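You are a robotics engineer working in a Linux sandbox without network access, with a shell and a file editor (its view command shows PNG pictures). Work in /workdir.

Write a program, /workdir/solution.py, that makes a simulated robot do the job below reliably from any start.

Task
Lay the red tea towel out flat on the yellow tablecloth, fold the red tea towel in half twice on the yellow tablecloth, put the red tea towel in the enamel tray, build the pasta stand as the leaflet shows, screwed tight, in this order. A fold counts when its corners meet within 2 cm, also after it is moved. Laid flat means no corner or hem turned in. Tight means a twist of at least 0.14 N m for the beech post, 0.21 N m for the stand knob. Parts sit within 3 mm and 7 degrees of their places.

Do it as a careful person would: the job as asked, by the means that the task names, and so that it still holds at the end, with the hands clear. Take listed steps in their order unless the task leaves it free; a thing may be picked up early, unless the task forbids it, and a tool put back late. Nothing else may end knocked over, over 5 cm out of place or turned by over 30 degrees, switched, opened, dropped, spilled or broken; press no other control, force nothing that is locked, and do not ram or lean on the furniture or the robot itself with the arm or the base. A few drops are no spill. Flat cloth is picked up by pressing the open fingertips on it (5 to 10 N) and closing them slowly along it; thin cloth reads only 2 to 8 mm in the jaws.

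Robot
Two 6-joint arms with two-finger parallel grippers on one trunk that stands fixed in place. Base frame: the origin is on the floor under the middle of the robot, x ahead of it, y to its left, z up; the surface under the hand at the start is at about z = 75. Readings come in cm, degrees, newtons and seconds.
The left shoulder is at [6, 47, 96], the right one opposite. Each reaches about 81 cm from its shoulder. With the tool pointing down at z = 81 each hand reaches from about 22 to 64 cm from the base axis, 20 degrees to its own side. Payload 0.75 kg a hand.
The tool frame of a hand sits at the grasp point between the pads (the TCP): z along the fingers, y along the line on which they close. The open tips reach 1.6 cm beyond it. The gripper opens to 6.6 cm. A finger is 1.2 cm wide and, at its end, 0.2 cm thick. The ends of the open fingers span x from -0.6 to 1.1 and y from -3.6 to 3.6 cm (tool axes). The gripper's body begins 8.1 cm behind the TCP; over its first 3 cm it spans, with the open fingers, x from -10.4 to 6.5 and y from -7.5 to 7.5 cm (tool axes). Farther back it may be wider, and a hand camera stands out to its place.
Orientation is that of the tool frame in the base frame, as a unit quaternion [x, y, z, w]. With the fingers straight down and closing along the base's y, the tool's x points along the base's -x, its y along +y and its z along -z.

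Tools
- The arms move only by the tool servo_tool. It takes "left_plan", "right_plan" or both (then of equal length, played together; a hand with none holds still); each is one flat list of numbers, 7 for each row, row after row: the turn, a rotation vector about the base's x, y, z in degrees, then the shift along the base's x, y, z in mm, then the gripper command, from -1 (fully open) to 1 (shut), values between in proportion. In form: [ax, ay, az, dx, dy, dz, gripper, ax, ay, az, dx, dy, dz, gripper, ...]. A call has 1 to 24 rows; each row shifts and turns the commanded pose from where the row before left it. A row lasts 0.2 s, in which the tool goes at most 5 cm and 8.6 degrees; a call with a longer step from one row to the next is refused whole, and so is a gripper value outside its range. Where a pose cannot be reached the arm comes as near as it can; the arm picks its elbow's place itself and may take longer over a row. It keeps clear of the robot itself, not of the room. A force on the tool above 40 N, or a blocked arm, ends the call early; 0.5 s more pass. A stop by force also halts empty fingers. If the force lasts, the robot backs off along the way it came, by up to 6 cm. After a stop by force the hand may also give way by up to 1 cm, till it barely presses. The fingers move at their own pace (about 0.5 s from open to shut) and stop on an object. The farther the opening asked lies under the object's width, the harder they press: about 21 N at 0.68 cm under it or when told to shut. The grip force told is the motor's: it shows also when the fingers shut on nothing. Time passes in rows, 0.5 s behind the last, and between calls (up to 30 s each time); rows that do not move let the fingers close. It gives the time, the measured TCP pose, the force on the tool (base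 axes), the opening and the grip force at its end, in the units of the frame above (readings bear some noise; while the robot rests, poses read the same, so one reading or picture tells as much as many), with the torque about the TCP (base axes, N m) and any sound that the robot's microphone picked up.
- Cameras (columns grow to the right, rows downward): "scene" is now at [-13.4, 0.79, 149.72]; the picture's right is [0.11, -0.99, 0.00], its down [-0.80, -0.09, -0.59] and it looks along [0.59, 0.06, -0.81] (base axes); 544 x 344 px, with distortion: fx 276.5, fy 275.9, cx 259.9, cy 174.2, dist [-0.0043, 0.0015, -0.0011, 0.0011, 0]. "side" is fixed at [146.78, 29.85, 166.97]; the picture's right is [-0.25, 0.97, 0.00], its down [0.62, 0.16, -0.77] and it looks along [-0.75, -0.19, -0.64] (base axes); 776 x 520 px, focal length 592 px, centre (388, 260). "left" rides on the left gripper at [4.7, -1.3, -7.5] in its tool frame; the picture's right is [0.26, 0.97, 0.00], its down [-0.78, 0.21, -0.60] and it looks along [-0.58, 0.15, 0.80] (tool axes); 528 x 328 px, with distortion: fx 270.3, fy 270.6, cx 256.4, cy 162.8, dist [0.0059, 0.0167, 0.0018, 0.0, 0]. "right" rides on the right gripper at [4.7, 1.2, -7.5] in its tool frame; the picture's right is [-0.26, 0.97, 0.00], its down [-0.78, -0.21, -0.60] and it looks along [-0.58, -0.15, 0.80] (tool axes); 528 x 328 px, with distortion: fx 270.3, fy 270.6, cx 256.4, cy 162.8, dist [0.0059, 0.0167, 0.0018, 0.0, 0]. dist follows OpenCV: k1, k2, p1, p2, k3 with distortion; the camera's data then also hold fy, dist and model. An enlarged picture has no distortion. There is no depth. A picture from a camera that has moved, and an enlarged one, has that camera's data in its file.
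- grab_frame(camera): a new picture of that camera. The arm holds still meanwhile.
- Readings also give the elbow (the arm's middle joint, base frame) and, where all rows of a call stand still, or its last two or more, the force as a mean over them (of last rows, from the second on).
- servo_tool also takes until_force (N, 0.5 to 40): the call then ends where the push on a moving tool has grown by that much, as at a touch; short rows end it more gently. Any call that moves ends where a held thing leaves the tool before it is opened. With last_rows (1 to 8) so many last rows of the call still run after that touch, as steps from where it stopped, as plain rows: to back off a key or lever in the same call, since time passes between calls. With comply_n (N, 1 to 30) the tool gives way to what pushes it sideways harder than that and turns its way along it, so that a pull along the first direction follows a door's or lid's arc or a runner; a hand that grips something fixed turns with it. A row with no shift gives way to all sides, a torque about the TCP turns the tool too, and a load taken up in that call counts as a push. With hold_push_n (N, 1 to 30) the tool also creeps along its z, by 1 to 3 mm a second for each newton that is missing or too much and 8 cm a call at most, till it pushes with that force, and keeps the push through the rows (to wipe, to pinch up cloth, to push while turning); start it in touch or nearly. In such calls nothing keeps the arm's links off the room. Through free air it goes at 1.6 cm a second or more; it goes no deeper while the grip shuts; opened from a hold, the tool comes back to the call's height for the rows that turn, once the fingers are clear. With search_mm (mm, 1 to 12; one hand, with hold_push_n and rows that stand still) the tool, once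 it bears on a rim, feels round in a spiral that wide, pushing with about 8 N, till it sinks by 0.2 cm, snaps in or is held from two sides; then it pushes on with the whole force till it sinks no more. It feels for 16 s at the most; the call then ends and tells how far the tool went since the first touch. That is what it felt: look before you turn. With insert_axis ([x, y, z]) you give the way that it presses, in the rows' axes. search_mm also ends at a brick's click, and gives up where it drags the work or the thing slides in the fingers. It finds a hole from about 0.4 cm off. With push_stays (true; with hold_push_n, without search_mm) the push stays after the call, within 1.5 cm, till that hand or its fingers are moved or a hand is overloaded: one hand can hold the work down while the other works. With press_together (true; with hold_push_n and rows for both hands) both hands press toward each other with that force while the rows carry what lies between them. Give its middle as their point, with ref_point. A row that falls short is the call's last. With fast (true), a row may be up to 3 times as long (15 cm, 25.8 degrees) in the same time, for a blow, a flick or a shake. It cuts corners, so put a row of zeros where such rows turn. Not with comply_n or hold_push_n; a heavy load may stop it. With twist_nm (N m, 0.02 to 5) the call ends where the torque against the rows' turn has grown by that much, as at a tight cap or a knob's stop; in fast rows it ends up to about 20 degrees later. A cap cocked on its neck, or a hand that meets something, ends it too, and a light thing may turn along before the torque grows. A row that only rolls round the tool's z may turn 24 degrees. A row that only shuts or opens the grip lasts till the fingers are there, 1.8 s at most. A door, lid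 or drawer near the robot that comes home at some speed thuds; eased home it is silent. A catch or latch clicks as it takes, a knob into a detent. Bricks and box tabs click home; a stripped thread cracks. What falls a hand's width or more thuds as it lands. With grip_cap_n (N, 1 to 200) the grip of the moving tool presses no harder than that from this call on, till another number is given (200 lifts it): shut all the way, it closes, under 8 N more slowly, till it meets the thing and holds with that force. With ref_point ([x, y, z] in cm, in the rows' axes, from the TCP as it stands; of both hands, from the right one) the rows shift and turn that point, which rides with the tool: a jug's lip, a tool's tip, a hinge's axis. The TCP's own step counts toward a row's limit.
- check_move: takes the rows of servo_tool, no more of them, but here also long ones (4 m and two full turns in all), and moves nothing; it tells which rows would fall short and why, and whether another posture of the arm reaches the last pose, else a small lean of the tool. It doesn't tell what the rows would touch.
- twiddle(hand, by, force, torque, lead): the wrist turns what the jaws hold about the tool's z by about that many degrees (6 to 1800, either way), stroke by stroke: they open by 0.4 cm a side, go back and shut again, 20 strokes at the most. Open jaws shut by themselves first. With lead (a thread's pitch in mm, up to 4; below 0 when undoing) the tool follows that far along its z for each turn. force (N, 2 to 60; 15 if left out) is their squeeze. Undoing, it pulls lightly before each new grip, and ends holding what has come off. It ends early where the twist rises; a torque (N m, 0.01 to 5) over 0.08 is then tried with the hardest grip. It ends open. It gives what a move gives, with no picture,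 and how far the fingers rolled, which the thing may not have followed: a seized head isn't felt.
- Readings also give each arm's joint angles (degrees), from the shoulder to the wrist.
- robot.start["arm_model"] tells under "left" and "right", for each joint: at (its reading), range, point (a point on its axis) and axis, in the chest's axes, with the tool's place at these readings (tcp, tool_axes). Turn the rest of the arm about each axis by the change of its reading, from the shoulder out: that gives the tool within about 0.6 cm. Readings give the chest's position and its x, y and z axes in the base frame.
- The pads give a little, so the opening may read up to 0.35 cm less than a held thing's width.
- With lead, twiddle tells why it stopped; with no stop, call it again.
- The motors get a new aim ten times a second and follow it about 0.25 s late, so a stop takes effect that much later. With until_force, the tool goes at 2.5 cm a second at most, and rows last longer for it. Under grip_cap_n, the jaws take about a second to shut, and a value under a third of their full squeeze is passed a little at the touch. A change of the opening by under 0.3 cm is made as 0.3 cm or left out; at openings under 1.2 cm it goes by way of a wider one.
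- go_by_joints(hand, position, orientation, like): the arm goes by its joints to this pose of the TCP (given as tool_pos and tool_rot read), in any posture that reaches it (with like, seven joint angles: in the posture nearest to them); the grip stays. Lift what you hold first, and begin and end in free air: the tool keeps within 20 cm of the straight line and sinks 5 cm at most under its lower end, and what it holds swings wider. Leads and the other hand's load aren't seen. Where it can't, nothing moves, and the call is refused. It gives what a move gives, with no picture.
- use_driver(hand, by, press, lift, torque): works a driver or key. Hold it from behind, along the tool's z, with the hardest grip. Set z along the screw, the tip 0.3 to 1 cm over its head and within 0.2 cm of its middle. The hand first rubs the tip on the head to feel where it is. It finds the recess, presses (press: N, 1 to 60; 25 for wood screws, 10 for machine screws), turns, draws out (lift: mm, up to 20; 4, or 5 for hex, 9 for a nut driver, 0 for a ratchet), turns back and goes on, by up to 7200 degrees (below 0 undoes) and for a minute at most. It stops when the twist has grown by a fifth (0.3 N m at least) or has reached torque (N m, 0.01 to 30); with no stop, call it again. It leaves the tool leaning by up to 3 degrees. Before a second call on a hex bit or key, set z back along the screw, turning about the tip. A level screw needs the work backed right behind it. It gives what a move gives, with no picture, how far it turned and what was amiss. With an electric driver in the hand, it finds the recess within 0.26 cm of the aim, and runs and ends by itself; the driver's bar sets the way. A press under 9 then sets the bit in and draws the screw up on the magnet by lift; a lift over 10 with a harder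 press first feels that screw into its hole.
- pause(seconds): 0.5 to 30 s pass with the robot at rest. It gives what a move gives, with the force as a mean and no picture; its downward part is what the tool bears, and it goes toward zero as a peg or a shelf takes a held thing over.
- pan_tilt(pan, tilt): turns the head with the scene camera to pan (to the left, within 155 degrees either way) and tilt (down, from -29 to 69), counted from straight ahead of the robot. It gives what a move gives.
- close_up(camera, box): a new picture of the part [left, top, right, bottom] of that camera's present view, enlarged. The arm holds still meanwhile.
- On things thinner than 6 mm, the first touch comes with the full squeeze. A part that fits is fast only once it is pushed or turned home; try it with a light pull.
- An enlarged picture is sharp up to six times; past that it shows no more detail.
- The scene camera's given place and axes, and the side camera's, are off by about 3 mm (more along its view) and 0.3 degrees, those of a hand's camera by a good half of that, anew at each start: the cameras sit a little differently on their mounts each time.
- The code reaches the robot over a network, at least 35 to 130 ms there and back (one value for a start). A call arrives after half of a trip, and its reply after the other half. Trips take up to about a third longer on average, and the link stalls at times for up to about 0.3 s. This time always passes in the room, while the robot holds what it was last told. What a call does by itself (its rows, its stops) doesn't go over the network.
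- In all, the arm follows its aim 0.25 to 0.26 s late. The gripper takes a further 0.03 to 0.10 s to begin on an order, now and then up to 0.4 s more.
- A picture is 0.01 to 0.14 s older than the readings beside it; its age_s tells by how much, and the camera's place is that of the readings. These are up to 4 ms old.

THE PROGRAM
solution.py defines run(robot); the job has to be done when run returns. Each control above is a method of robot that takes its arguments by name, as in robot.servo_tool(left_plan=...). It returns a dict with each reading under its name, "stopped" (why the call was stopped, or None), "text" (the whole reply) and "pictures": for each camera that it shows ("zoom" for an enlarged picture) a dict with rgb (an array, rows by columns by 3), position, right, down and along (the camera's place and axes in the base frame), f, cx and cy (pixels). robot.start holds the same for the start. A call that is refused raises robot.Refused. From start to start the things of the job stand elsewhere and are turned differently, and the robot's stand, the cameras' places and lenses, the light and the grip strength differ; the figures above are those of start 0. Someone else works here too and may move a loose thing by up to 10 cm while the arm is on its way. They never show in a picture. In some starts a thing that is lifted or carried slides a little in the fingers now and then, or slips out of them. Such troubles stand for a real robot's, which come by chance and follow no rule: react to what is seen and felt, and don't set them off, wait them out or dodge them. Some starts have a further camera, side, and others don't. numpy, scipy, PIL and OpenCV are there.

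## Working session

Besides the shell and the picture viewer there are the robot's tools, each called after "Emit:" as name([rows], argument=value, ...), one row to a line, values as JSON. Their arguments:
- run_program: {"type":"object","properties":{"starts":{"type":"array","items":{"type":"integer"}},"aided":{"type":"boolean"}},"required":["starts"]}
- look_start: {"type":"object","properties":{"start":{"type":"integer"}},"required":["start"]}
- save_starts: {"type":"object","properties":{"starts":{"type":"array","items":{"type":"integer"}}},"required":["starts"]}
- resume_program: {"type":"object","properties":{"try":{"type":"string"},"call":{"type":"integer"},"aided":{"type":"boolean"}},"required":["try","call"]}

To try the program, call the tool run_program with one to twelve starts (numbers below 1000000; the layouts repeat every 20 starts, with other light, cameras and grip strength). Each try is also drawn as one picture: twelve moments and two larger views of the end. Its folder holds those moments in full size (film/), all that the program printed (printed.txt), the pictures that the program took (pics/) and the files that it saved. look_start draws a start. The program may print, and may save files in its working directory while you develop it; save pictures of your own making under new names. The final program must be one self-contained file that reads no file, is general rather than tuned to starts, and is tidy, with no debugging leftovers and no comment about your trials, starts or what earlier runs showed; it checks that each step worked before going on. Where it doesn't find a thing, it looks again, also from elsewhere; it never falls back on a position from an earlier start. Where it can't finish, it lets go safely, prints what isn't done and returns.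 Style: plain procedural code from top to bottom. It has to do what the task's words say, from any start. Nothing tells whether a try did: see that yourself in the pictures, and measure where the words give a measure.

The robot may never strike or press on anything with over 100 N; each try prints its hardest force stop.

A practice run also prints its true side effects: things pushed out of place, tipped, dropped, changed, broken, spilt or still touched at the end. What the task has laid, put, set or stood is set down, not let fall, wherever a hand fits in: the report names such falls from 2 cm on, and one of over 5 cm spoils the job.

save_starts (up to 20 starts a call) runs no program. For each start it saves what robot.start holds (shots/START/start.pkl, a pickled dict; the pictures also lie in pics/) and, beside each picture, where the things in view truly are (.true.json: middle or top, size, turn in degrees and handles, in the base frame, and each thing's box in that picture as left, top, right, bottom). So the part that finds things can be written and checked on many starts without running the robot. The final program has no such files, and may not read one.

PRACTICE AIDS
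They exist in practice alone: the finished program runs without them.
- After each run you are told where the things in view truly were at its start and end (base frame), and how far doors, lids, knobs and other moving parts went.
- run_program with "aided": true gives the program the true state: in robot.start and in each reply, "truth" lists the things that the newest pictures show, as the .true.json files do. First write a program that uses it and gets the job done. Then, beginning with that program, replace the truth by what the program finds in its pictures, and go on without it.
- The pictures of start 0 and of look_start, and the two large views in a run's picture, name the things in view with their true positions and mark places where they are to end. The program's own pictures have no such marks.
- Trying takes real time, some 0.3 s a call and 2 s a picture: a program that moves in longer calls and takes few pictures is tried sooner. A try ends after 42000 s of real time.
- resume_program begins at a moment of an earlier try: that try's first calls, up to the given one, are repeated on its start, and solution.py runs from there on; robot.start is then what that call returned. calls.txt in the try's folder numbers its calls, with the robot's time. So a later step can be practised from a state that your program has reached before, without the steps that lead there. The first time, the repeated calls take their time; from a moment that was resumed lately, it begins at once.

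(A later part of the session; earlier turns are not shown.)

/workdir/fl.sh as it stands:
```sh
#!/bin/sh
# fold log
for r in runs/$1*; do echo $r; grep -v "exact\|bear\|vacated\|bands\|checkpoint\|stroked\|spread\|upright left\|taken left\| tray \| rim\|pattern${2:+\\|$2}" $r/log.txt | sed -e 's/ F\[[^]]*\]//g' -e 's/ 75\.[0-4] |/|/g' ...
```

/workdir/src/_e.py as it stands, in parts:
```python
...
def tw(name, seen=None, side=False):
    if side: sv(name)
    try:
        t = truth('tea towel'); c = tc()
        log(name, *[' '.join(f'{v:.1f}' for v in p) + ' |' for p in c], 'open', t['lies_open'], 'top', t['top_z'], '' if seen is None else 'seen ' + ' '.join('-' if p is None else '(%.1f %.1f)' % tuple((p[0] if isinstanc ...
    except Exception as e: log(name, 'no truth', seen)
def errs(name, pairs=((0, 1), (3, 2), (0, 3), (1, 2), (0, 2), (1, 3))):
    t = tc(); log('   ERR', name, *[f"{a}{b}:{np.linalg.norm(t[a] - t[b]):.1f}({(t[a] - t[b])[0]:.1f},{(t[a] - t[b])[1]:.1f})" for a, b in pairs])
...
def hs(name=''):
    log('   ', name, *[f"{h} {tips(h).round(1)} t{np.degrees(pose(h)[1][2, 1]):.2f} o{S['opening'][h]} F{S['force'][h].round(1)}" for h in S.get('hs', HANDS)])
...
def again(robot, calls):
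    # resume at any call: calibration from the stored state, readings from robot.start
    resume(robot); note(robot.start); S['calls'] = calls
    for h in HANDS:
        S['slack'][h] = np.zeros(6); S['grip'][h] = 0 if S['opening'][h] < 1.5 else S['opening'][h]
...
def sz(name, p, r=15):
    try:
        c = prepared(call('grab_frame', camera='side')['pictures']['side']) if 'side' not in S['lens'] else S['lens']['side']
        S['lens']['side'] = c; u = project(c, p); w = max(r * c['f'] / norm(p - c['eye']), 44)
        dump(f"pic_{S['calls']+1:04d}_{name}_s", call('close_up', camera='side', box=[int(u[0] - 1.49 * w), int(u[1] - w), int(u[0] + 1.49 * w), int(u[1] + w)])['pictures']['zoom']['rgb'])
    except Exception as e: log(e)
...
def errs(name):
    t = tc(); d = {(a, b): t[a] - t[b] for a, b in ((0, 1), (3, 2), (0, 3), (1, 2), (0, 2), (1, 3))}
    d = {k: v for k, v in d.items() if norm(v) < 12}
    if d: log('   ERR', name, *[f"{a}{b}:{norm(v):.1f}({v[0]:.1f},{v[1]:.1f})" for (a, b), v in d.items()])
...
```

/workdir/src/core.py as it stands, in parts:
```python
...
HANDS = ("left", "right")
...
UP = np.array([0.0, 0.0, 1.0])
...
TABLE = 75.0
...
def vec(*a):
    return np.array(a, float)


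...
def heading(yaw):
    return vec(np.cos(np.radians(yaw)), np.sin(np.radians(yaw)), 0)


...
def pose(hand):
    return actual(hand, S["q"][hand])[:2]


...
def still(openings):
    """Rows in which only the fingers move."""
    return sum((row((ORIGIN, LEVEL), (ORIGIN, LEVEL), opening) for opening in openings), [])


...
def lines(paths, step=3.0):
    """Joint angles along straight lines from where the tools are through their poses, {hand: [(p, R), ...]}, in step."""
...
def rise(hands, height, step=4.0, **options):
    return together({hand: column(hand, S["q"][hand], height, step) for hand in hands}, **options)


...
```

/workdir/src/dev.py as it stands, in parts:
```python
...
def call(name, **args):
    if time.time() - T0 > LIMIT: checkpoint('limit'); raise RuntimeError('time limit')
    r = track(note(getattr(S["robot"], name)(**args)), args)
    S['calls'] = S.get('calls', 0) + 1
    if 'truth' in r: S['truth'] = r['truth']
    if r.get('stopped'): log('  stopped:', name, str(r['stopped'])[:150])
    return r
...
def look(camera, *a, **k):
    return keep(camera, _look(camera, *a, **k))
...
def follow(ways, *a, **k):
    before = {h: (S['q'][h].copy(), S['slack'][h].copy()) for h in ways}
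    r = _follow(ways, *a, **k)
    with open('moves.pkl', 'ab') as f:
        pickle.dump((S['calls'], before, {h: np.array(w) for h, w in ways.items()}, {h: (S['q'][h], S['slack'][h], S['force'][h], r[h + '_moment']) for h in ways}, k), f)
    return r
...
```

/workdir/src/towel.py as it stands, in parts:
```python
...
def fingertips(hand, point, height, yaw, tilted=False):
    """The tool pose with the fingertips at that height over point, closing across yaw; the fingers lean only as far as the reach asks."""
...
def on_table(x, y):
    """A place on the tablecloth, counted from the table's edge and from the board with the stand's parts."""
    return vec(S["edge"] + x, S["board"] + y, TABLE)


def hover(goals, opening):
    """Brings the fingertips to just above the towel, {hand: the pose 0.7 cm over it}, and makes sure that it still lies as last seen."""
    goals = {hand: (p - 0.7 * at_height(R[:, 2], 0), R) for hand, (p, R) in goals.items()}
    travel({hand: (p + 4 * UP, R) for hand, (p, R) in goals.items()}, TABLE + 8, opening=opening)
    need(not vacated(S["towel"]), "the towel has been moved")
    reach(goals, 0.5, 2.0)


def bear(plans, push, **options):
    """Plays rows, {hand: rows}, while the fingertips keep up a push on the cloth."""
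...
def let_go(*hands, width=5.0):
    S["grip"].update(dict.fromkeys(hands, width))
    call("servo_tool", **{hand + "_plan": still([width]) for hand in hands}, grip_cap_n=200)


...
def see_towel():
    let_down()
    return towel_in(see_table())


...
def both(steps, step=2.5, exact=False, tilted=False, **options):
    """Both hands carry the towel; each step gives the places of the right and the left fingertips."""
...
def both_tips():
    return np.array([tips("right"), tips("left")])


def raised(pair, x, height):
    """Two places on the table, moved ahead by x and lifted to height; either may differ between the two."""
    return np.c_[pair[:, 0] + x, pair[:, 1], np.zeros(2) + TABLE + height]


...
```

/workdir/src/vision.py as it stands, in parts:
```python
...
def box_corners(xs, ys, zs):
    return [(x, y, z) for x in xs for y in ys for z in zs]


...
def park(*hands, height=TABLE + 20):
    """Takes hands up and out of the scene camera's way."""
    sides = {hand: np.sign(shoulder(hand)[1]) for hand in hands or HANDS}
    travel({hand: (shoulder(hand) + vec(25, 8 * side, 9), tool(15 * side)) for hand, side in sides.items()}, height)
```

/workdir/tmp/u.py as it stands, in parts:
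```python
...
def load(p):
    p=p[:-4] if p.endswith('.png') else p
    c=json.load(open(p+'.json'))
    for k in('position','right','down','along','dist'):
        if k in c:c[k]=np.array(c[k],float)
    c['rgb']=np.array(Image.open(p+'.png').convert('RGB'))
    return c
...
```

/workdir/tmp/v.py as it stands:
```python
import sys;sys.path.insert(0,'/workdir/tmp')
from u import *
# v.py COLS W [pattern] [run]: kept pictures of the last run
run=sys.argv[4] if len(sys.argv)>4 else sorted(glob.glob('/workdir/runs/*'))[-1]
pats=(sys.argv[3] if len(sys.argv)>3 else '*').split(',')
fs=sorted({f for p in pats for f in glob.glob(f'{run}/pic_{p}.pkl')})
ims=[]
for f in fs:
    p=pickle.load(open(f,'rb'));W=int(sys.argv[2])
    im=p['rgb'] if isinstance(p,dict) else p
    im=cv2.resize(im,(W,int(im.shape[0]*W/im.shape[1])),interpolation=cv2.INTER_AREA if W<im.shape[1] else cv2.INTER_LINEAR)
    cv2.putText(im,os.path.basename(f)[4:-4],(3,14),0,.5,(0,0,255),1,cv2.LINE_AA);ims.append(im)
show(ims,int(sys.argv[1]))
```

```bash
cd /workdir && cat src/x.py src/dev.py src/e34.py src/e39.py src/main.py fs.sh mk.sh build.py; cat src/cloth.py
```

```text
OFF = vec(0.4, 0.25, 0)
def tc():
    t = truth('tea towel'); c = np.array(t['own_corners'])[[1, 2, 3, 0]] + OFF
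    return c
def tw(name, seen=None, side=False):
    if side: sv(name)
    try:
        t = truth('tea towel'); c = tc()
        log(name, *[' '.join(f'{v:.1f}' for v in p) + ' |' for p in c], 'open', t['lies_open'], 'top', t['top_z'], '' if seen is None else 'seen ' + ' '.join('-' if p is None else '(%.1f %.1f)' % tuple((p[0] if isinstance(p, tuple) else p)[:2]) for p in seen))
    except Exception as e: log(name, 'no truth', seen)
def errs(name, pairs=((0, 1), (3, 2), (0, 3), (1, 2), (0, 2), (1, 3))):
    t = tc(); log('   ERR', name, *[f"{a}{b}:{np.linalg.norm(t[a] - t[b]):.1f}({(t[a] - t[b])[0]:.1f},{(t[a] - t[b])[1]:.1f})" for a, b in pairs])
def sv(name):
    if not S.get('noside'):
        try: dump(f"pic_{S['calls']+1:04d}_{name}_s", call('close_up', camera='side', box=[330, 130, 690, 371])['pictures']['zoom']['rgb'])
        except Exception as e: log(e)
def hs(name=''):
    log('   ', name, *[f"{h} {tips(h).round(1)} t{np.degrees(pose(h)[1][2, 1]):.2f} o{S['opening'][h]} F{S['force'][h].round(1)}" for h in S.get('hs', HANDS)])
def fresh(robot):
    old = pickle.loads(zlib.decompress(base64.b64decode(STATE)))
    setup(robot); mount_cameras(robot.start)
    for k in ('errors', 'mount', 'parts'): S[k] = old[k]
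    follow(lines({'left': [(shoulder('left') + vec(27, 12, 3), tool(20))], 'right': [(shoulder('right') + vec(22, 33, 3), tool(50))]}, 4.5)); point_head(8, 50)
def again(robot, calls):
    # resume at any call: calibration from the stored state, readings from robot.start
    resume(robot); note(robot.start); S['calls'] = calls
    for h in HANDS:
        S['slack'][h] = np.zeros(6); S['grip'][h] = 0 if S['opening'][h] < 1.5 else S['opening'][h]
def tp(name):
    if name == 'rod':
        h = truth('hub'); rods = [o for o in S['truth'] if 'rod' in o['name'] and o['centre'][2] > 80]
        return h and log('   rods', *[f"{bearing(vec(*o['centre']) - h['centre']):.0f}:{ROD + FACE - apart(o['centre'], h['centre']):.2f}/{o['tilt']}" for o in rods])
    for o in S['truth']:
        if name in o['name']: log('   true', o['name'], np.array(o['centre']) + OFF, {k: v for k, v in o.items() if k not in ('name', 'centre', 'size', 'box')})
def sz(name, p, r=15):
    try:
        c = prepared(call('grab_frame', camera='side')['pictures']['side']) if 'side' not in S['lens'] else S['lens']['side']
        S['lens']['side'] = c; u = project(c, p); w = max(r * c['f'] / norm(p - c['eye']), 44)
        dump(f"pic_{S['calls']+1:04d}_{name}_s", call('close_up', camera='side', box=[int(u[0] - 1.49 * w), int(u[1] - w), int(u[0] + 1.49 * w), int(u[1] + w)])['pictures']['zoom']['rgb'])
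    except Exception as e: log(e)
def text(r): log('   |', ' '.join(l for l in r['text'].split('\n') if not any(k in l for k in ('_tool_', 'elbow', 'joint', 'chest', 'head pan', 'time_s', 'right_')))[:600])
def top_check(pattern, lengths, over):
    c = see_towel()['corners']; total = lengths - 2 * (c[1:3, 0] - S['edge'] + 0.5)
    sides, top = overhang([b[::-1] for b in pattern], total - 0.7 - over)
    log('TOP', top, 'bottom', over, 'total', total, 'sides', sides[:, 1])
def errs(name):
    t = tc(); d = {(a, b): t[a] - t[b] for a, b in ((0, 1), (3, 2), (0, 3), (1, 2), (0, 2), (1, 3))}
    d = {k: v for k, v in d.items() if norm(v) < 12}
    if d: log('   ERR', name, *[f"{a}{b}:{norm(v):.1f}({v[0]:.1f},{v[1]:.1f})" for (a, b), v in d.items()])
def close2(drifts, push, gentle):
    for _ in range(3):
        openings = np.linspace(max(S["opening"][hand] for hand in drifts), 1.9, 9)
        if bear({hand: sum((row((ORIGIN, LEVEL), ((a - b) * drift, LEVEL), b) for a, b in zip(openings, openings[1:])), []) for hand, drift in drifts.items()}, push):
            break
    follow(lines({hand: [(pose(hand)[0] + 0.3 * UP, pose(hand)[1])] for hand in drifts}), rest=0)
    S["grip"].update(dict.fromkeys(drifts, 0))
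    call("servo_tool", **{hand + "_plan": still([0]) for hand in drifts})
    hs('shut')


import pickle, base64, zlib, traceback, time
np.set_printoptions(precision=2, suppress=True, linewidth=200)
T0 = time.time()
def log(*a):
    with open('log.txt', 'a') as f:
        print(f"[{S.get('reply', {}).get('time_s', 0):.0f}#{S.get('calls', 0)} {time.time()-T0:.0f}]", *[round(x, 2) if isinstance(x, float) else x for x in a], file=f)
def lean_copy(x):
    if isinstance(x, dict):
        return {k: lean_copy(v) for k, v in x.items() if k not in ('robot', 'pictures', 'truth') and not isinstance(k, tuple) and not (k == 'rgb' and 'eye' in x)}
    if isinstance(x, list): return [lean_copy(v) for v in x]
    return x
def checkpoint(name):
    pickle.dump(lean_copy(S), open(f'cp_{name}.pkl', 'wb')); log('checkpoint', name)
def dump(name, x):
    pickle.dump(x, open(name + '.pkl', 'wb'))
LIMIT = 900
def call(name, **args):
    if time.time() - T0 > LIMIT: checkpoint('limit'); raise RuntimeError('time limit')
    r = track(note(getattr(S["robot"], name)(**args)), args)
    S['calls'] = S.get('calls', 0) + 1
    if 'truth' in r: S['truth'] = r['truth']
    if r.get('stopped'): log('  stopped:', name, str(r['stopped'])[:150])
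    return r
def truth(name=None):
    t = S['truth']; t = t['things'] if isinstance(t, dict) else t
    return t if name is None else next((o for o in t if name in o['name']), None)
def resume(robot):
    if not STATE: return False
    S.clear(); S.update(pickle.loads(zlib.decompress(base64.b64decode(STATE)))); S['robot'] = robot
    S.setdefault('held', {}); S.setdefault('built', []); S.setdefault('filled', []); S.setdefault('strays', set()); S.setdefault('aim', {h: forward(h, S['q'][h] + S['slack'][h])[1] for h in HANDS})
    return True
def keep(name, pic):
    dump(f"pic_{S['calls']:04d}_{name}", {k: v for k, v in pic.items() if not isinstance(k, tuple)})
    return pic
_look = look
def look(camera, *a, **k):
    return keep(camera, _look(camera, *a, **k))
_follow = follow
def follow(ways, *a, **k):
    before = {h: (S['q'][h].copy(), S['slack'][h].copy()) for h in ways}
    r = _follow(ways, *a, **k)
    with open('moves.pkl', 'ab') as f:
        pickle.dump((S['calls'], before, {h: np.array(w) for h, w in ways.items()}, {h: (S['q'][h], S['slack'][h], S['force'][h], r[h + '_moment']) for h in ways}, k), f)
    return r
def text2(r):
    for l in r['text'].split('\n'):
        if any(k in l.lower() for k in ('sound', 'click', 'crack', 'thud', 'heard')): log('   |', l[:200])
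def begin(robot, hands=HANDS):
    if resume(robot): return
    setup(robot); mount_cameras(robot.start); survey()
    log({k: v[0] for k, v in S['parts'].items()})
    for hand in hands:
        r = calibrate(hand, VIEWS[hand]); log(hand, len(r) // 6, S['errors'][hand], float(np.sqrt((r ** 2).mean())))
        park(hand)
    checkpoint('cal')
LIMIT = 1200
def run(robot):
    resume(robot); S["board"] += np.random.uniform(-0.05, 0.05)
    try:
        fold(*TOWEL, 1); c = see_towel()['corners']; errs('F1'); checkpoint('fold1')
        turn_round(); c = see_towel()['corners']; errs('TURNED'); checkpoint('turned')
        fold(28, 19, 2); c = see_towel()['corners']; errs('F2'); checkpoint('fold2')
        draw_into_tray()
    except Failed as e: log('FAILED', e)
def run(robot):
    again(robot, 165)
    corners = see_towel()["corners"]; length = 19
    start = corners[1:3].mean(0) - 2 * heading(0)
    out = start - min(corners[1:3, 0].max() - length + 10 - S["edge"], start[0] - S["edge"] - 2) * heading(0)
    yaw = bearing(start - shoulder("left"))
    hover({"left": fingertips("left", start, 0.7, yaw)}, 0); tw('hover')
    bear({"left": still([0] * 5)}, 4, push_stays=True)
    for s in (0.4, 0.7, 1, 0.6, 0.2, -0.2):
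        p, R = fingertips("left", start + s * (out - start), 0.7, yaw)
        move("left", p + (tips("left")[2] - TABLE - 0.7) * UP, R, 0.9, rest=0, hold_push_n=4, insert_axis=[0, 0, -1], push_stays=True)
        pushed("left", -UP); see_table(); tw('s%.1f' % s)


# ---------------------------------------------------------------- the job

def get_ready():
    """Finds the stand's parts, and learns from looking at them where each arm truly is."""
    mount_cameras(S["robot"].start)
    survey()
    for hand in HANDS:
        calibrate(hand, VIEWS[hand])
        log(hand, S['errors'][hand])
        park(hand)
    checkpoint('cal')


def give_up():
    """Sets down what the hands hold, and takes them clear."""
    for hand in HANDS:
        try:
            if S["grip"][hand] < S["opening"][hand] - 0.08 and tips(hand)[2] > TABLE + 2:
                shift(hand, (TABLE + 2 - tips(hand)[2]) * UP, until_force=12)
            let_go(hand, width=OPEN)
            park(hand, height=min(pose(hand)[0][2] + 6, TABLE + 40))
        except (Failed, S["robot"].Refused) as problem:
            print(f"The {hand} hand stays where it is: {problem}.")


def run(robot):
    setup(robot)
    undone = ["laying the towel flat, folding it twice and putting it in the tray", "building the pasta stand"]
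    try:
        get_ready()
        for step in (tidy_towel, build_stand):
            step()
            undone.pop(0)
        print("The folded towel is in the tray and the pasta stand is built.")
    except (Failed, robot.Refused) as problem:
        log('FAILED', problem); checkpoint('failed')
        give_up()
        print(f"Stopped, because {problem}. Not done: {'; '.join(undone)}.")
#!/bin/sh
# shortest fold log
./fl.sh $1 'slide\| seen \| sides \|ERR now\| lean \|shut left\|ERR drawn\|drawn left\| out ' | sed -e 's/left //' -e 's/right //'
#!/bin/sh
# mk.sh EXP [cp]: x.py + exp
cat src/x.py src/$1.py > src/_e.py && python3 build.py _e ${2:-runs/011_start0/cp_cal.pkl}
import sys,zlib,base64,pickle
# build.py exp [checkpoint.pkl]
parts=['core','vision','parts','cloth','towel','stand','main']
import os
s=''.join(open(f'src/{p}.py').read() for p in parts if os.path.exists(f'src/{p}.py'))
if len(sys.argv)>1:
    st=''
    if len(sys.argv)>2:
        raw=open(sys.argv[2],'rb').read();st=base64.b64encode(zlib.compress(raw)).decode();print('call',pickle.loads(raw)['calls'])
    s+=open('src/dev.py').read()+f'STATE={st!r}\n'+open(f'src/{sys.argv[1]}.py').read()
open('solution.py','w').write(s);compile(s,'solution.py','exec')


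# ---------------------------------------------------------------- seeing the towel

AREA, CELL = ((16, 80), (-2, 76)), 0.2
TOWEL = (38.0, 28.0)
TRAY, RIM = (24.6, 19.1), 2.9


def disc(radius):
    n = 2 * int(round(radius / CELL)) + 1
    return cv2.getStructuringElement(cv2.MORPH_ELLIPSE, (n, n))


def cells(points):
    """Rows and columns in a map of the area."""
    return (np.asarray(points)[..., :2] - vec(AREA[0][0], AREA[1][0])) / CELL


def places(cells, z=TABLE):
    xy = np.asarray(cells) * CELL + vec(AREA[0][0], AREA[1][0])
    return np.concatenate([xy, np.full_like(xy[..., :1], z)], -1)


def largest(mask):
    """The outline of the largest patch of a map, as rows and columns."""
    outlines = cv2.findContours(mask.astype(np.uint8), cv2.RETR_EXTERNAL, cv2.CHAIN_APPROX_NONE)[0]
    return max(outlines, key=cv2.contourArea)[:, 0, ::-1] if outlines else np.zeros((0, 2), int)


def filled(outline, like):
    return cv2.fillPoly(np.zeros(like.shape[:2], np.uint8), [np.round(outline[:, ::-1]).astype(np.int32)], 1) > 0


def tints(rgb, shown):
    """How much redder, bluer and lighter than the tablecloth each place is."""
    r, g, b = np.log(cv2.GaussianBlur(rgb.astype(np.float32) + 6, (0, 0), 0.7)).transpose(2, 0, 1)
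    yellow = shown & (r - g < 0.35) & (g - b > 0.2) & (r > 4.7)
    return [c - np.median(c[yellow if yellow.any() else shown]) for c in (r - g, b - g, r)]


def table_map(pic, z=TABLE + 0.2):
    """Maps of where the picture shows the towel and the bare tablecloth."""
    rgb, _, shown = top_view(pic, z, CELL, AREA)
    redder, bluer, lighter = tints(rgb, shown)
    red = shown & (redder > 0.3) & (bluer > 0.12) & (lighter > -1.1)
    checks = largest(cv2.morphologyEx(red.astype(np.uint8), cv2.MORPH_CLOSE, disc(1.3)))
    towel = np.zeros_like(red)
    if len(checks) > 40:
        core = filled(checks, red)
        near = cv2.dilate(core.astype(np.uint8), disc(1.8)) > 0
        usual = np.median(bluer[core])
        pale = (bluer > 0.55 * usual) & (bluer < usual + 0.09) & (lighter > -0.33)
        towel = filled(largest(cv2.morphologyEx((core | near & pale).astype(np.uint8), cv2.MORPH_OPEN, disc(0.2))), red)
    bare = shown & (abs(redder) < 0.2) & (bluer < 0.13 + 0.25 * np.minimum(lighter, 0))
    return dict(towel=towel, bare=bare, shown=shown, rgb=rgb, tints=(redder, bluer, lighter))


def four_corners(outline):
    """The four points of an outline that span the most of it, counter-clockwise from above."""
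    hull = outline[ConvexHull(outline).vertices].astype(float)
    gap = hull[None] - hull[:, None]
    side = gap[:, :, None, 0] * gap[:, None, :, 1] - gap[:, :, None, 1] * gap[:, None, :, 0]
    a, c = np.unravel_index(np.argmax(side.max(2) - side.min(2)), side.shape[:2])
    return hull[[a, side[a, c].argmin(), c, side[a, c].argmax()]]


def corner_at(outline, guess, a, b):
    """The corner near guess whose edges leave it along a and b, and how much of its tip is missing; or None."""
    near = outline[np.linalg.norm(outline - guess, axis=1) < 10]
    if len(near) < 30:
        return None
    tip, sides = near[np.argmin(near @ (a + b))], []
    for along, inward in ((a, b), (b, a)):
        far, off = (outline - tip) @ along, (outline - tip) @ inward
        on = (far > 3) & (far < 8) & (abs(off) < 3)
        if on.sum() < 12:
            return None
        slope, first = np.polyfit(far[on], off[on], 1)
        sides.append((tip + first * inward, along + slope * inward))
    (p, u), (q, v) = sides
    corner = p + u * np.linalg.lstsq(np.c_[u, -v], q - p, rcond=None)[0][0]
    return corner, np.linalg.norm(near - corner, axis=1).min()


def sharp_corners(outline, corners):
    """The corners of a four-sided outline more exactly, and the most that is missing of their tips."""
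    found = [corner_at(outline, corners[k], unit(corners[k - 1] - corners[k]), unit(corners[k - 3] - corners[k])) or (corners[k], 9.0) for k in range(4)]
    return np.array([p if cut < 2 else corner for (p, cut), corner in zip(found, corners)]), max(cut for _, cut in found)


def sides_of(corners):
    return np.linalg.norm(np.roll(corners, -1, 0) - corners, axis=1)


def free_area(m):
    """Where the table begins along x, and where the board with the stand's parts ends along y."""
    _, bluer, lighter = m["tints"]
    seen = m["shown"] & ~(cv2.dilate(m["towel"].astype(np.uint8), disc(1.0)) > 0)
    found = []
    for axis, tint, box in ((0, lighter, ((17, 8), (30, 60))), (1, lighter / 3 - bluer, ((30, -1), (56, 20)))):
        (top, left), (bottom, right) = cells(box).astype(int)
        steps = np.ma.masked_array(cv2.Sobel(cv2.GaussianBlur(tint, (0, 0), 1.5), -1, axis, 1 - axis), ~seen)[top:bottom, left:right]
        found.append(box[0][axis] + CELL * np.argmax(steps.filled(0).mean(1 - axis)) + 0.3)
    return found


def rim_near(blue, outline):
    """How well the tray's rim fits the blue places round that outline, and the tray's middle and the way its length points."""
    box = cv2.boxPoints(cv2.minAreaRect(outline.astype(np.float32)))
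    best = at_height(places(box.mean(0)), TABLE), wrap(bearing(max(box[1] - box[0], box[2] - box[1], key=norm)), 180)
    for step in (0.5, 0.15):
        line = np.arange(-6, 7) * step
        tries = [(best[0] + vec(x, y, 0), best[1] + 2 * a) for x in line for y in line for a in line[::2]]
        scores = sample(cv2.GaussianBlur(blue, (0, 0), 0.8 * step / CELL), cells([border(*t, TRAY, 2) for t in tries])[..., ::-1]).mean(1)
        best = tries[np.argmax(scores)]
    return scores.max(), best


def tray_in(pic):
    """The middle of the tray, empty or with the towel in it, and the way its length points; or None."""
    m = table_map(pic, TABLE + RIM)
    redder, bluer, lighter = m["tints"]
    white = m["shown"] & (bluer > 0.2) & (redder < 0.02) & (lighter > -0.45) & ~m["towel"]
    found = [(0.04, None)]
    for dish in (white.astype(np.uint8), cv2.morphologyEx((white | m["towel"]).astype(np.uint8), cv2.MORPH_CLOSE, disc(1.5))):
        outline = largest(cv2.morphologyEx(dish, cv2.MORPH_OPEN, disc(1.5)))
        if len(outline) > 200 and (filled(outline, white) & white).sum() > 60 / CELL ** 2:
            blue = bluer - redder - np.median((bluer - redder)[filled(outline, white) & white])
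            found.append(rim_near(np.clip(blue, 0, 0.2) * ~m["towel"], outline))
    log('rim', [round(float(f[0]), 3) for f in found])
    return max(found, key=lambda f: f[0])[1]


def rectangle(middle, yaw, size):
    """Corners counter-clockwise from the near right one."""
    return middle + np.array([a * size[0] * heading(yaw) + b * size[1] * heading(yaw + 90) for a, b in ((-1, -1), (1, -1), (1, 1), (-1, 1))]) / 2


def border(middle, yaw, size, gap=0.0):
    """Points along the sides of a rectangle, but not within gap of its corners."""
    corners = rectangle(middle, yaw, size)
    ends = [(a + gap * unit(b - a), b - gap * unit(b - a)) for a, b in zip(corners, np.roll(corners, -1, 0))]
    return np.vstack([np.linspace(a, b, 14) for a, b in ends])


def stripes(pic, edge, way, length):
    """How pale and how blue five bands are, at each mm of that length from the line between two points on."""
    start = at_height(edge[0], TABLE + 0.2) + np.outer(np.linspace(0.04, 0.96, 100), edge[1] - edge[0])
    grid = start + np.arange(0, length, 0.1)[:, None, None] * way
    r, g, b = np.log(sample(pic["rgb"].astype(np.float32) + 6, project(pic, grid))).reshape(len(grid), 5, -1, 3).mean(2).T
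    return g - r, b - g


def pattern_of(towel):
    """The towel's pattern in five bands, each from its far edge to its near one."""
    c = towel["corners"]
    way = unit(c[0] + c[3] - c[1] - c[2])
    pattern = []
    for pale, blue in zip(*stripes(towel["pic"], c[1:3] - 3 * way, way, sides_of(c)[::2].max() + 6)):
        off = np.r_[np.flatnonzero(blue < (blue[:8].mean() + np.median(blue)) / 2), 0, len(blue)]
        pattern.append(pale[off[off < 80].max() + 1:off[off > len(blue) - 80].min()].copy())
    log('pattern', [len(band) for band in pattern])
    return pattern


def place_in(pattern, piece, guess):
    """Where, near guess, a piece of the pattern begins at the right and at the left side."""
    found = {}
    for band, beside in ((2, None), (1, 2), (0, 1), (3, 2), (4, 3)):
        match = cv2.matchTemplate(pattern[band].copy(), piece[band].copy(), cv2.TM_CCOEFF_NORMED).ravel()
        found[band] = 0.1 * np.argmax(match - 0.1 * (0.1 * np.arange(len(match)) - found.get(beside, guess)) ** 2)
    log('bands', vec(*[found[k] for k in range(5)]), 'guess', guess)
    return vec(found[0], found[4])
```

```bash
cd /workdir
./fs.sh 103; ./fs.sh 102 | head -40; python3 - <<'E'
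import pickle
S=pickle.load(open('runs/103_start3/cp_fold2.pkl','rb'));print(S['calls'])
E
grep -n "towel" -i runs/103_start3/*.txt | head -5 | cut -c1-600; ls runs/103_start3 | grep -v pic_
```

```text
runs/103_start3
#147 planned [39.94 13.61 41.71 35.93]
#152 pressed [40. 36. 74.9] o6.12 [38.2 13.7 75.3] o6.03
#154 pinched [37.5 36.1 74.9] o0.3 [36.6 14. 75.3] o0.24
#154 pinched 22.3 14.2 57.1|37.5 12.8| 39.3 39.4| 22.8 41.4 58.0| 
#158 drawn 22.0 15.1| 52.6 13.7 84.9|53.3 40.9 85.8|23.1 43.0| 
#158 near [20.91 14.87 22.5 42.46] span 22.39
#161 low [26.6 38.9 76.2] o0.27 [25.2 16.6 76.4] o0.24
#161 low 22.1 15.1| 26.2 15.4 76.5|28.3 42.1 76.3|23.2 43.0| 
#162 open 22.1 15.1| 27.9 15.2| 29.3 42.5 75.7|23.2 43.0| 
#165 ERR released 01:5.8(-5.8,-0.1) 32:6.2(-6.1,0.6)
#174 ERR F1 01:0.9(0.6,-0.5)
#186 ERR TURNED 01:0.9(-0.2,-0.6)
#214 planned [40.37 12.98 41.77 26.55]
#221 pressed [39.5 27. 74.9] o6.36 [38.5 13.7 75.3] o6.33
#224 pinched [36.6 27.2 75. ] o0.36 [35.7 14.2 75.3] o0.57
#224 pinched 22.2 31.6 67.9|20.7 31.8 68.3|31.7 23.4| 38.2 31.1 75.7| 
#227 drawn 24.9 32.5| 25.0 32.1 75.5|35.3 19.9 76.2|42.7 31.8 86.1| 
#227 near [21.71 14.07 24.1 31.7 ] span 13.36
#229 low [27.4 28.5 76.1] o0.21 [25.8 15.1 76.2] o0.45
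#229 low 24.9 32.5| 25.0 32.1 75.5|36.3 20.4 76.1|29.0 32.2 76.7| 
#230 open 24.9 32.5| 25.0 32.1 75.5|36.4 20.4 76.0|28.7 32.5 76.8| 
#233 ERR released 01:0.4(-0.2,0.3) 03:2.1(-1.0,0.0) 13:1.9(-0.8,-0.3)
#243 ERR F2 01:0.4(-0.2,0.3) 03:2.5(-2.0,-0.8) 13:2.3(-1.8,-1.1)
#250 pressed [36.4 22.1 75.1] o6.6 [ 26. -11.9 93.1] o3.15
#251 pinched [33.6 22.3 75.4] o1.14 [ 26.1 -11.9 93.1] o3.15
#251 ERR gathered 01:0.4(-0.1,0.3) 03:1.3(-1.2,-0.2) 13:1.2(-1.1,-0.5)
#259 in 36.7 50.1 75.5|36.9 52.0 76.0|46.8 63.8 76.8|36.0 53.5 76.1| 
#259 ERR in 01:2.0(-0.2,-1.9) 03:3.4(0.7,-3.3) 13:1.7(0.9,-1.4)
#261 [10.89 8.08 0. ]
runs/102_start3
#147 planned [39.92 13.82 41.93 37.69]
#154 pinched [37.7 37.8 74.9] o0.27 [36.6 14. 75.3] o0.3
#154 pinched 21.9 14.6 56.9|37.5 12.9| 38.4 40.1| 22.7 41.8 58.1| 
#158 drawn 22.7 14.8| 52.6 13.8 85.1|52.4 41.0 85.7|23.7 42.9| 
#158 near [21.91 14.67 23.01 42.19] span 23.96
#161 low [27.7 40.1 76.1] o0.27 [26.8 16.2 76.2] o0.27
#161 low 23.4 14.6| 27.8 15.2 76.2|28.3 42.5 76.3|23.3 42.8| 
#165 ERR released 01:1.2(-0.3,-0.6) 32:1.8(-1.2,0.0)
#174 ERR F1 01:1.1(-0.4,-0.7) 32:2.0(-1.6,0.4)
#186 ERR TURNED 01:1.1(-0.8,0.0) 32:2.0(-0.3,1.6)
#206 planned [40.78 12.61 42.41 27.72]
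#214 pinched [37.9 28.4 75. ] o0.84 [37.5 13.5 75.3] o0.69
#214 pinched 22.2 30.6 67.9|20.8 29.9 68.1|39.1 28.9 76.9|39.2 30.8| 
#217 drawn 24.4 33.0| 24.7 32.4 75.9|42.9 30.2 87.4|42.8 31.9 85.4| 
#217 near [21.31 14.67 23.7 32.1 ] span 15.11
#219 low [28.4 30.6 76.2] o0.63 [26.4 15.6 76.2] o0.36
#219 low 24.4 33.0| 24.7 32.4 76.0|29.5 31.1 78.0|29.6 32.9 76.1| 
#223 ERR released 01:0.9(-0.3,0.6) 32:2.4(1.7,1.2) 03:3.1(-2.4,-0.2) 12:0.6(-0.4,0.4) 02:1.5(-0.7,1.0) 13:2.6(-2.1,-0.8)
#233 ERR F2 01:0.8(-0.1,0.6) 32:2.0(1.1,1.5) 03:2.9(-2.3,-0.9) 12:1.1(-1.1,0.0) 02:1.6(-1.2,0.6) 13:2.8(-2.2,-1.5)
#250 in 37.1 50.5 75.5|36.7 51.5 75.9|36.8 52.5 76.1|35.1 54.0 77.2| 
#250 ERR in 01:1.1(0.4,-1.0) 32:2.5(-1.7,1.5) 03:4.4(2.0,-3.5) 12:1.0(-0.1,-1.0) 02:2.1(0.3,-2.0) 13:3.2(1.6,-2.5)
#252 [10.87 9.09 0. ]
243
calls.txt
cp_drawn1.pkl
cp_drawn2.pkl
cp_fold1.pkl
cp_fold2.pkl
cp_released.pkl
cp_turned.pkl
film
film.png
log.txt
moves.pkl
pics
printed.txt
solution.py
```

```bash
cd /workdir && python3 - <<'E'
import sys; sys.path.append('tmp'); from ed import F
with F('towel') as f:
    f.rep('''    let_go(*HANDS, width=2.2)
    tw('open')
    follow(lines({hand: [(pose(hand)[0] + by, pose(hand)[1]) for by in (2 * UP - 0.8 * u, 7 * UP - 2 * u)] for hand in HANDS}, 1.2), dict.fromkeys(HANDS, 3.2), rest=0)
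''','''    unroll(HANDS, -u)
''')
    f.rep('''def near_corners():''','''def unroll(hands, way):
    """Lets a gathered edge fall open that way: the rear finger stays behind it while the other one makes room."""
    starts = {hand: pose(hand) for hand in hands}
    for opening, ahead, up in ((1.3, 1.0, 0), (2.5, 2.0, 0), (4.2, 3.2, 0.3), (4.2, 4.2, 6)):
        follow(lines({hand: [(p + ahead * way + up * UP, R)] for hand, (p, R) in starts.items()}, 1.5), dict.fromkeys(hands, opening), rest=0)
        hs('unroll'); tw('unroll')


def near_corners():''')
E
cat > src/e40.py <<'E'
def run(robot):
    again(robot, 161)
    both([raised(both_tips(), 0, 0.85)], 1.2, True); hs('low'); tw('low'); sz('low', both_tips().mean(0), 16)
    global hs
    unroll(HANDS, -heading(-3.5))
    see_towel(); errs('released'); tw('released'); sz('rel', on_table(10,16), 16)
E
sed -i '/global hs/d' src/e40.py; ./mk.sh e40 runs/103_start3/cp_drawn1.pkl
```

```text
call 158
```

Emit:
resume_program(try="103_start3", call=161, aided=true)

```text
start 3: the program ran to its end; ended at 300 s after 12 calls; force stops 0; side effects: towel tray was pushed out of place; picture: runs/105_start3/film.png
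truly, at the start (base frame, cm): red tea towel middle [46.3, 26.5, 75.9], its own corners [[29.9, 33.9, 75.1], [28.1, 20.8, 75.1], [63.4, 20.1, 75.1], [61.7, 34.9, 75.1]], 51% lying open; yellow tablecloth top [58.6, 16.1, 75.0], turned -90.0 degrees; towel tray top [41.3, 52.3, 75.4], turned -93.0 degrees; marble foot middle [50.1, 3.1, 77.6], turned -90.0 degrees; walnut hub middle [34.6, 5.1, 77.0], turned -90.0 degrees; brass washer middle [49.1, -12.9, 76.9], turned -90.0 degrees; drying rod middle [36.1, -2.4, 77.1], turned -90.0 degrees; drying rod middle [36.1, -6.2, 77.1], turned -90.0 degrees; drying rod middle [36.1, -10.0, 77.1], turned -90.0 degrees; drying rod middle [36.1, -13.8, 77.1], turned -90.0 degrees; drying rod middle [36.1, -17.6, 77.1], turned -90.0 degrees; drying rod middle [36.1, -21.4, 77.1], turned -90.0 degrees; drying rod middle [36.1, -25.2, 77.1], turned -90.0 degrees; drying rod middle [36.1, -29.0, 77.1], turned -90.0 degrees; beech post middle [55.6, -17.8, 77.7], turned 0.0 degrees; stand knob middle [49.1, -20.9, 77.4], turned -90.0 degrees
truly, at the end (base frame, cm): red tea towel middle [31.4, 27.9, 75.3], its own corners [[22.4, 42.3, 75.1], [22.7, 14.2, 75.1], [22.8, 14.3, 75.6], [22.9, 42.2, 76.2]], 52% lying open; yellow tablecloth top [58.6, 16.1, 75.0], turned -90.0 degrees; towel tray top [46.1, 59.1, 75.4], turned -91.0 degrees; marble foot middle [50.1, 3.1, 77.6], turned -90.0 degrees; walnut hub middle [34.6, 5.1, 77.0], turned -90.0 degrees; brass washer middle [49.1, -12.9, 76.9], turned -90.0 degrees; drying rod middle [36.1, -2.4, 77.1], turned -90.0 degrees; drying rod middle [36.1, -6.2, 77.1], turned -90.0 degrees; drying rod middle [36.1, -10.0, 77.1], turned -90.0 degrees; drying rod middle [36.1,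 -13.8, 77.1], turned -90.0 degrees; drying rod middle [36.1, -17.6, 77.1], turned -90.0 degrees; drying rod middle [36.1, -21.4, 77.1], turned -90.0 degrees; drying rod middle [36.1, -25.2, 77.1], turned -90.0 degrees; drying rod middle [36.1, -29.0, 77.1], turned -90.0 degrees; beech post middle [55.6, -17.8, 77.7], turned 0.0 degrees; stand knob middle [49.1, -20.9, 77.4], turned -90.0 degrees
```

```bash
cd /workdir && cut -c1-220 runs/105_start3/log.txt; python3 tmp/v.py 2 700 '*_s'
```

```text
[288#162 119]       exact? left [26.7 38.9 75.4] t0.70 o0.27 F[-3.3  2.3  2.8] right [25.4 16.7 75.4] t0.26 o0.21 F[2.1 8.6 2.1]
[290#163 123]       exact? left [26.8 38.9 76.1] t-0.69 o0.27 F[ 3.8 -2.3 -4.5] right [25.3 16.5 75.4] t-0.06 o0.21 F[ 2.5 10.6 -0.9]
[291#164 127]     low left [26.8 38.9 76.1] t-0.69 o0.27 F[ 4.3 -2.9 -3.8] right [25.2 16.4 75.4] t-0.01 o0.21 F[ 0.8  3.  -1.4]
[291#164 127] low 22.1 15.1 75.1 | 26.2 15.2 75.3 | 28.5 42.1 76.2 | 23.2 43.0 75.1 | open 0.5 top 78.0 
[292#167 132]     unroll left [25.9 39.  76.1] t-0.64 o1.26 F[ 4.8 -1.3 -3.5] right [24.7 16.4 75.4] t0.09 o1.32 F[ 6.  10.5  0.6]
[292#167 132] unroll 22.0 15.1 75.1 | 26.0 15.2 75.3 | 27.8 42.5 76.8 | 23.1 43.0 75.1 | open 0.5 top 77.1 
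[293#168 135]     unroll left [24.8 39.  76.2] t-0.91 o2.46 F[ 4.1 -1.  -3.7] right [24.8 16.1 75.4] t0.18 o2.52 F[11.  13.3  1.2]
[293#168 135] unroll 22.6 14.8 75.1 | 24.8 15.1 77.6 | 27.3 41.9 76.7 | 23.1 43.0 75.1 | open 0.5 top 77.6 
[294#169 137]   stopped: servo_tool stopped in row 2 (right hand): the arm was blocked (hand on the robot's body); the commanded pose is now the measured one
[294#169 137]     unroll left [24.7 39.  76.2] t-0.82 o4.17 F[-0.1 -0.3  1.1] right [24.8 16.1 75.4] t0.30 o4.23 F[-2.5 -5.6  0. ]
[294#169 137] unroll 23.3 14.3 75.1 | 25.4 14.7 77.7 | 23.8 42.5 76.9 | 22.8 42.5 75.1 | open 0.5 top 77.7 
[296#170 141]     unroll left [22.9 39.  82.2] t-1.18 o4.17 F[ 2.  1. -4.] right [21.1 16.7 80.8] t-0.17 o4.23 F[ 2.6 10.3 -1.9]
[296#170 141] unroll 23.1 14.4 75.1 | 23.2 14.6 75.6 | 23.3 42.5 76.2 | 22.8 42.5 75.1 | open 0.52 top 77.1 
[300#172 144] seen 23.1 14.4 75.1 | 23.2 14.6 75.6 | 23.3 42.5 76.2 | 22.8 42.5 75.1 | open 0.52 top 77.1 seen (22.5 14.0) (40.8 13.2) (41.0 41.4) (22.9 42.7)
[300#172 144]    ERR released 01:0.5(-0.1,-0.1) 32:1.2(-0.5,0.1)
[300#172 144] released 23.1 14.4 75.1 | 23.2 14.6 75.6 | 23.3 42.5 76.2 | 22.8 42.5 75.1 | open 0.52 top 77.1 
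```

View /workdir/tmp/m.png

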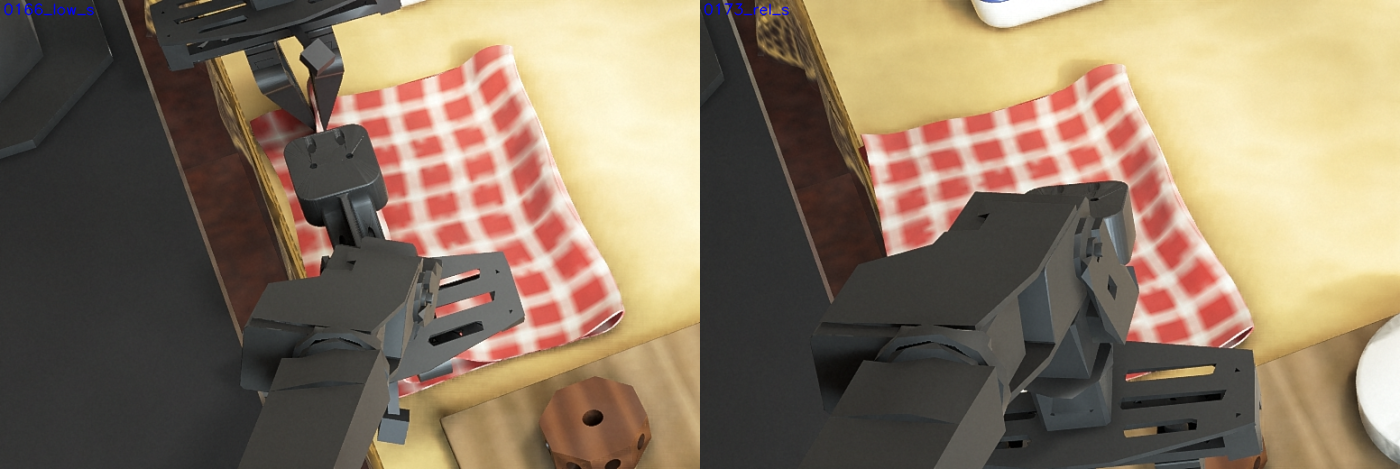

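```bash
cd /workdir
cat > src/e41.py <<'E'
def run(robot):
    again(robot, 173)
    c = see_towel()['corners']; tw('start')
    look('scene', box_corners((c[3][0]-2, c[3][0]+10), (c[3][1]-12, c[3][1]+2), (TABLE,)))
    park('left'); sz('curl', c[3] + vec(3,-3,0), 6)
    p = c[3] + vec(1.0, -1.0, 0)
    hover({"left": fingertips("left", p, 0.7, -90, True)}, 0)
    bear({"left": still([0] * 10)}, 8); hs('pressed'); tw('pressed')
    call('pause', seconds=2)
    rise(['left'], TABLE + 6); tw('after')
    park('left'); sz('curl', c[3] + vec(3,-3,0), 6); tw('after')
E
./mk.sh e41 runs/103_start3/cp_drawn1.pkl
```

```text
call 158
```

Emit:
resume_program(try="105_start3", call=173, aided=true)

```text
start 3: the program ran to its end; ended at 320 s after 13 calls; force stops 0; side effects: towel tray was pushed out of place; picture: runs/106_start3/film.png
truly, at the start (base frame, cm): red tea towel middle [46.3, 26.5, 75.9], its own corners [[29.9, 33.9, 75.1], [28.1, 20.8, 75.1], [63.4, 20.1, 75.1], [61.7, 34.9, 75.1]], 51% lying open; yellow tablecloth top [58.6, 16.1, 75.0], turned -90.0 degrees; towel tray top [41.3, 52.3, 75.4], turned -93.0 degrees; marble foot middle [50.1, 3.1, 77.6], turned -90.0 degrees; walnut hub middle [34.6, 5.1, 77.0], turned -90.0 degrees; brass washer middle [49.1, -12.9, 76.9], turned -90.0 degrees; drying rod middle [36.1, -2.4, 77.1], turned -90.0 degrees; drying rod middle [36.1, -6.2, 77.1], turned -90.0 degrees; drying rod middle [36.1, -10.0, 77.1], turned -90.0 degrees; drying rod middle [36.1, -13.8, 77.1], turned -90.0 degrees; drying rod middle [36.1, -17.6, 77.1], turned -90.0 degrees; drying rod middle [36.1, -21.4, 77.1], turned -90.0 degrees; drying rod middle [36.1, -25.2, 77.1], turned -90.0 degrees; drying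 rod middle [36.1, -29.0, 77.1], turned -90.0 degrees; beech post middle [55.6, -17.8, 77.7], turned 0.0 degrees; stand knob middle [49.1, -20.9, 77.4], turned -90.0 degrees
truly, at the end (base frame, cm): red tea towel middle [31.4, 27.9, 75.3], its own corners [[22.4, 42.2, 75.1], [22.7, 14.2, 75.1], [22.8, 14.3, 75.6], [22.8, 42.3, 75.9]], 52% lying open; yellow tablecloth top [58.6, 16.1, 75.0], turned -90.0 degrees; towel tray top [46.1, 59.1, 75.4], turned -91.0 degrees; marble foot middle [50.1, 3.1, 77.6], turned -90.0 degrees; walnut hub middle [34.6, 5.1, 77.0], turned -90.0 degrees; brass washer middle [49.1, -12.9, 76.9], turned -90.0 degrees; drying rod middle [36.1, -2.4, 77.1], turned -90.0 degrees; drying rod middle [36.1, -6.2, 77.1], turned -90.0 degrees; drying rod middle [36.1, -10.0, 77.1], turned -90.0 degrees; drying rod middle [36.1, -13.8, 77.1], turned -90.0 degrees; drying rod middle [36.1, -17.6, 77.1], turned -90.0 degrees; drying rod middle [36.1, -21.4, 77.1], turned -90.0 degrees; drying rod middle [36.1, -25.2, 77.1], turned -90.0 degrees; drying rod middle [36.1, -29.0, 77.1], turned -90.0 degrees; beech post middle [55.6, -17.8, 77.7], turned 0.0 degrees; stand knob middle [49.1, -20.9, 77.4], turned -90.0 degrees
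```

```bash
cd /workdir && cut -c1-200 runs/106_start3/log.txt; python3 tmp/v.py 2 700 '*'
```

```text
[300#174 34] seen 23.1 14.4 75.1 | 23.2 14.6 75.6 | 23.3 42.5 76.2 | 22.8 42.5 75.1 | open 0.52 top 77.1 seen (22.6 14.2) (40.8 13.3) (41.0 41.4) (22.8 42.5)
[300#174 34] start 23.1 14.4 75.1 | 23.2 14.6 75.6 | 23.3 42.5 76.2 | 22.8 42.5 75.1 | open 0.52 top 77.1 
[307#180 40] vacated 0.0
[311#182 49]     bear left [24.1 41.5 75. ] t-23.67 o0.0 F[-2.3  1.7  9.4] right [ 26.  -11.8  93. ] t-0.02 o4.23 F[ 2.9  5.8 -0.6]
[311#182 49]     pressed left [24.1 41.5 75. ] t-23.67 o0.0 F[-2.3  1.7  9.4] right [ 26.  -11.8  93. ] t-0.02 o4.23 F[ 2.9  5.8 -0.6]
[311#182 49] pressed 23.1 14.4 75.1 | 23.2 14.6 75.6 | 23.2 42.5 75.7 | 22.8 42.5 75.1 | open 0.52 top 77.1 
[315#184 61] after 23.1 14.4 75.1 | 23.2 14.6 75.6 | 23.2 42.5 75.9 | 22.8 42.5 75.1 | open 0.52 top 77.1 
[320#186 65] after 23.1 14.4 75.1 | 23.2 14.6 75.6 | 23.2 42.5 75.9 | 22.8 42.5 75.1 | open 0.52 top 77.1 
```

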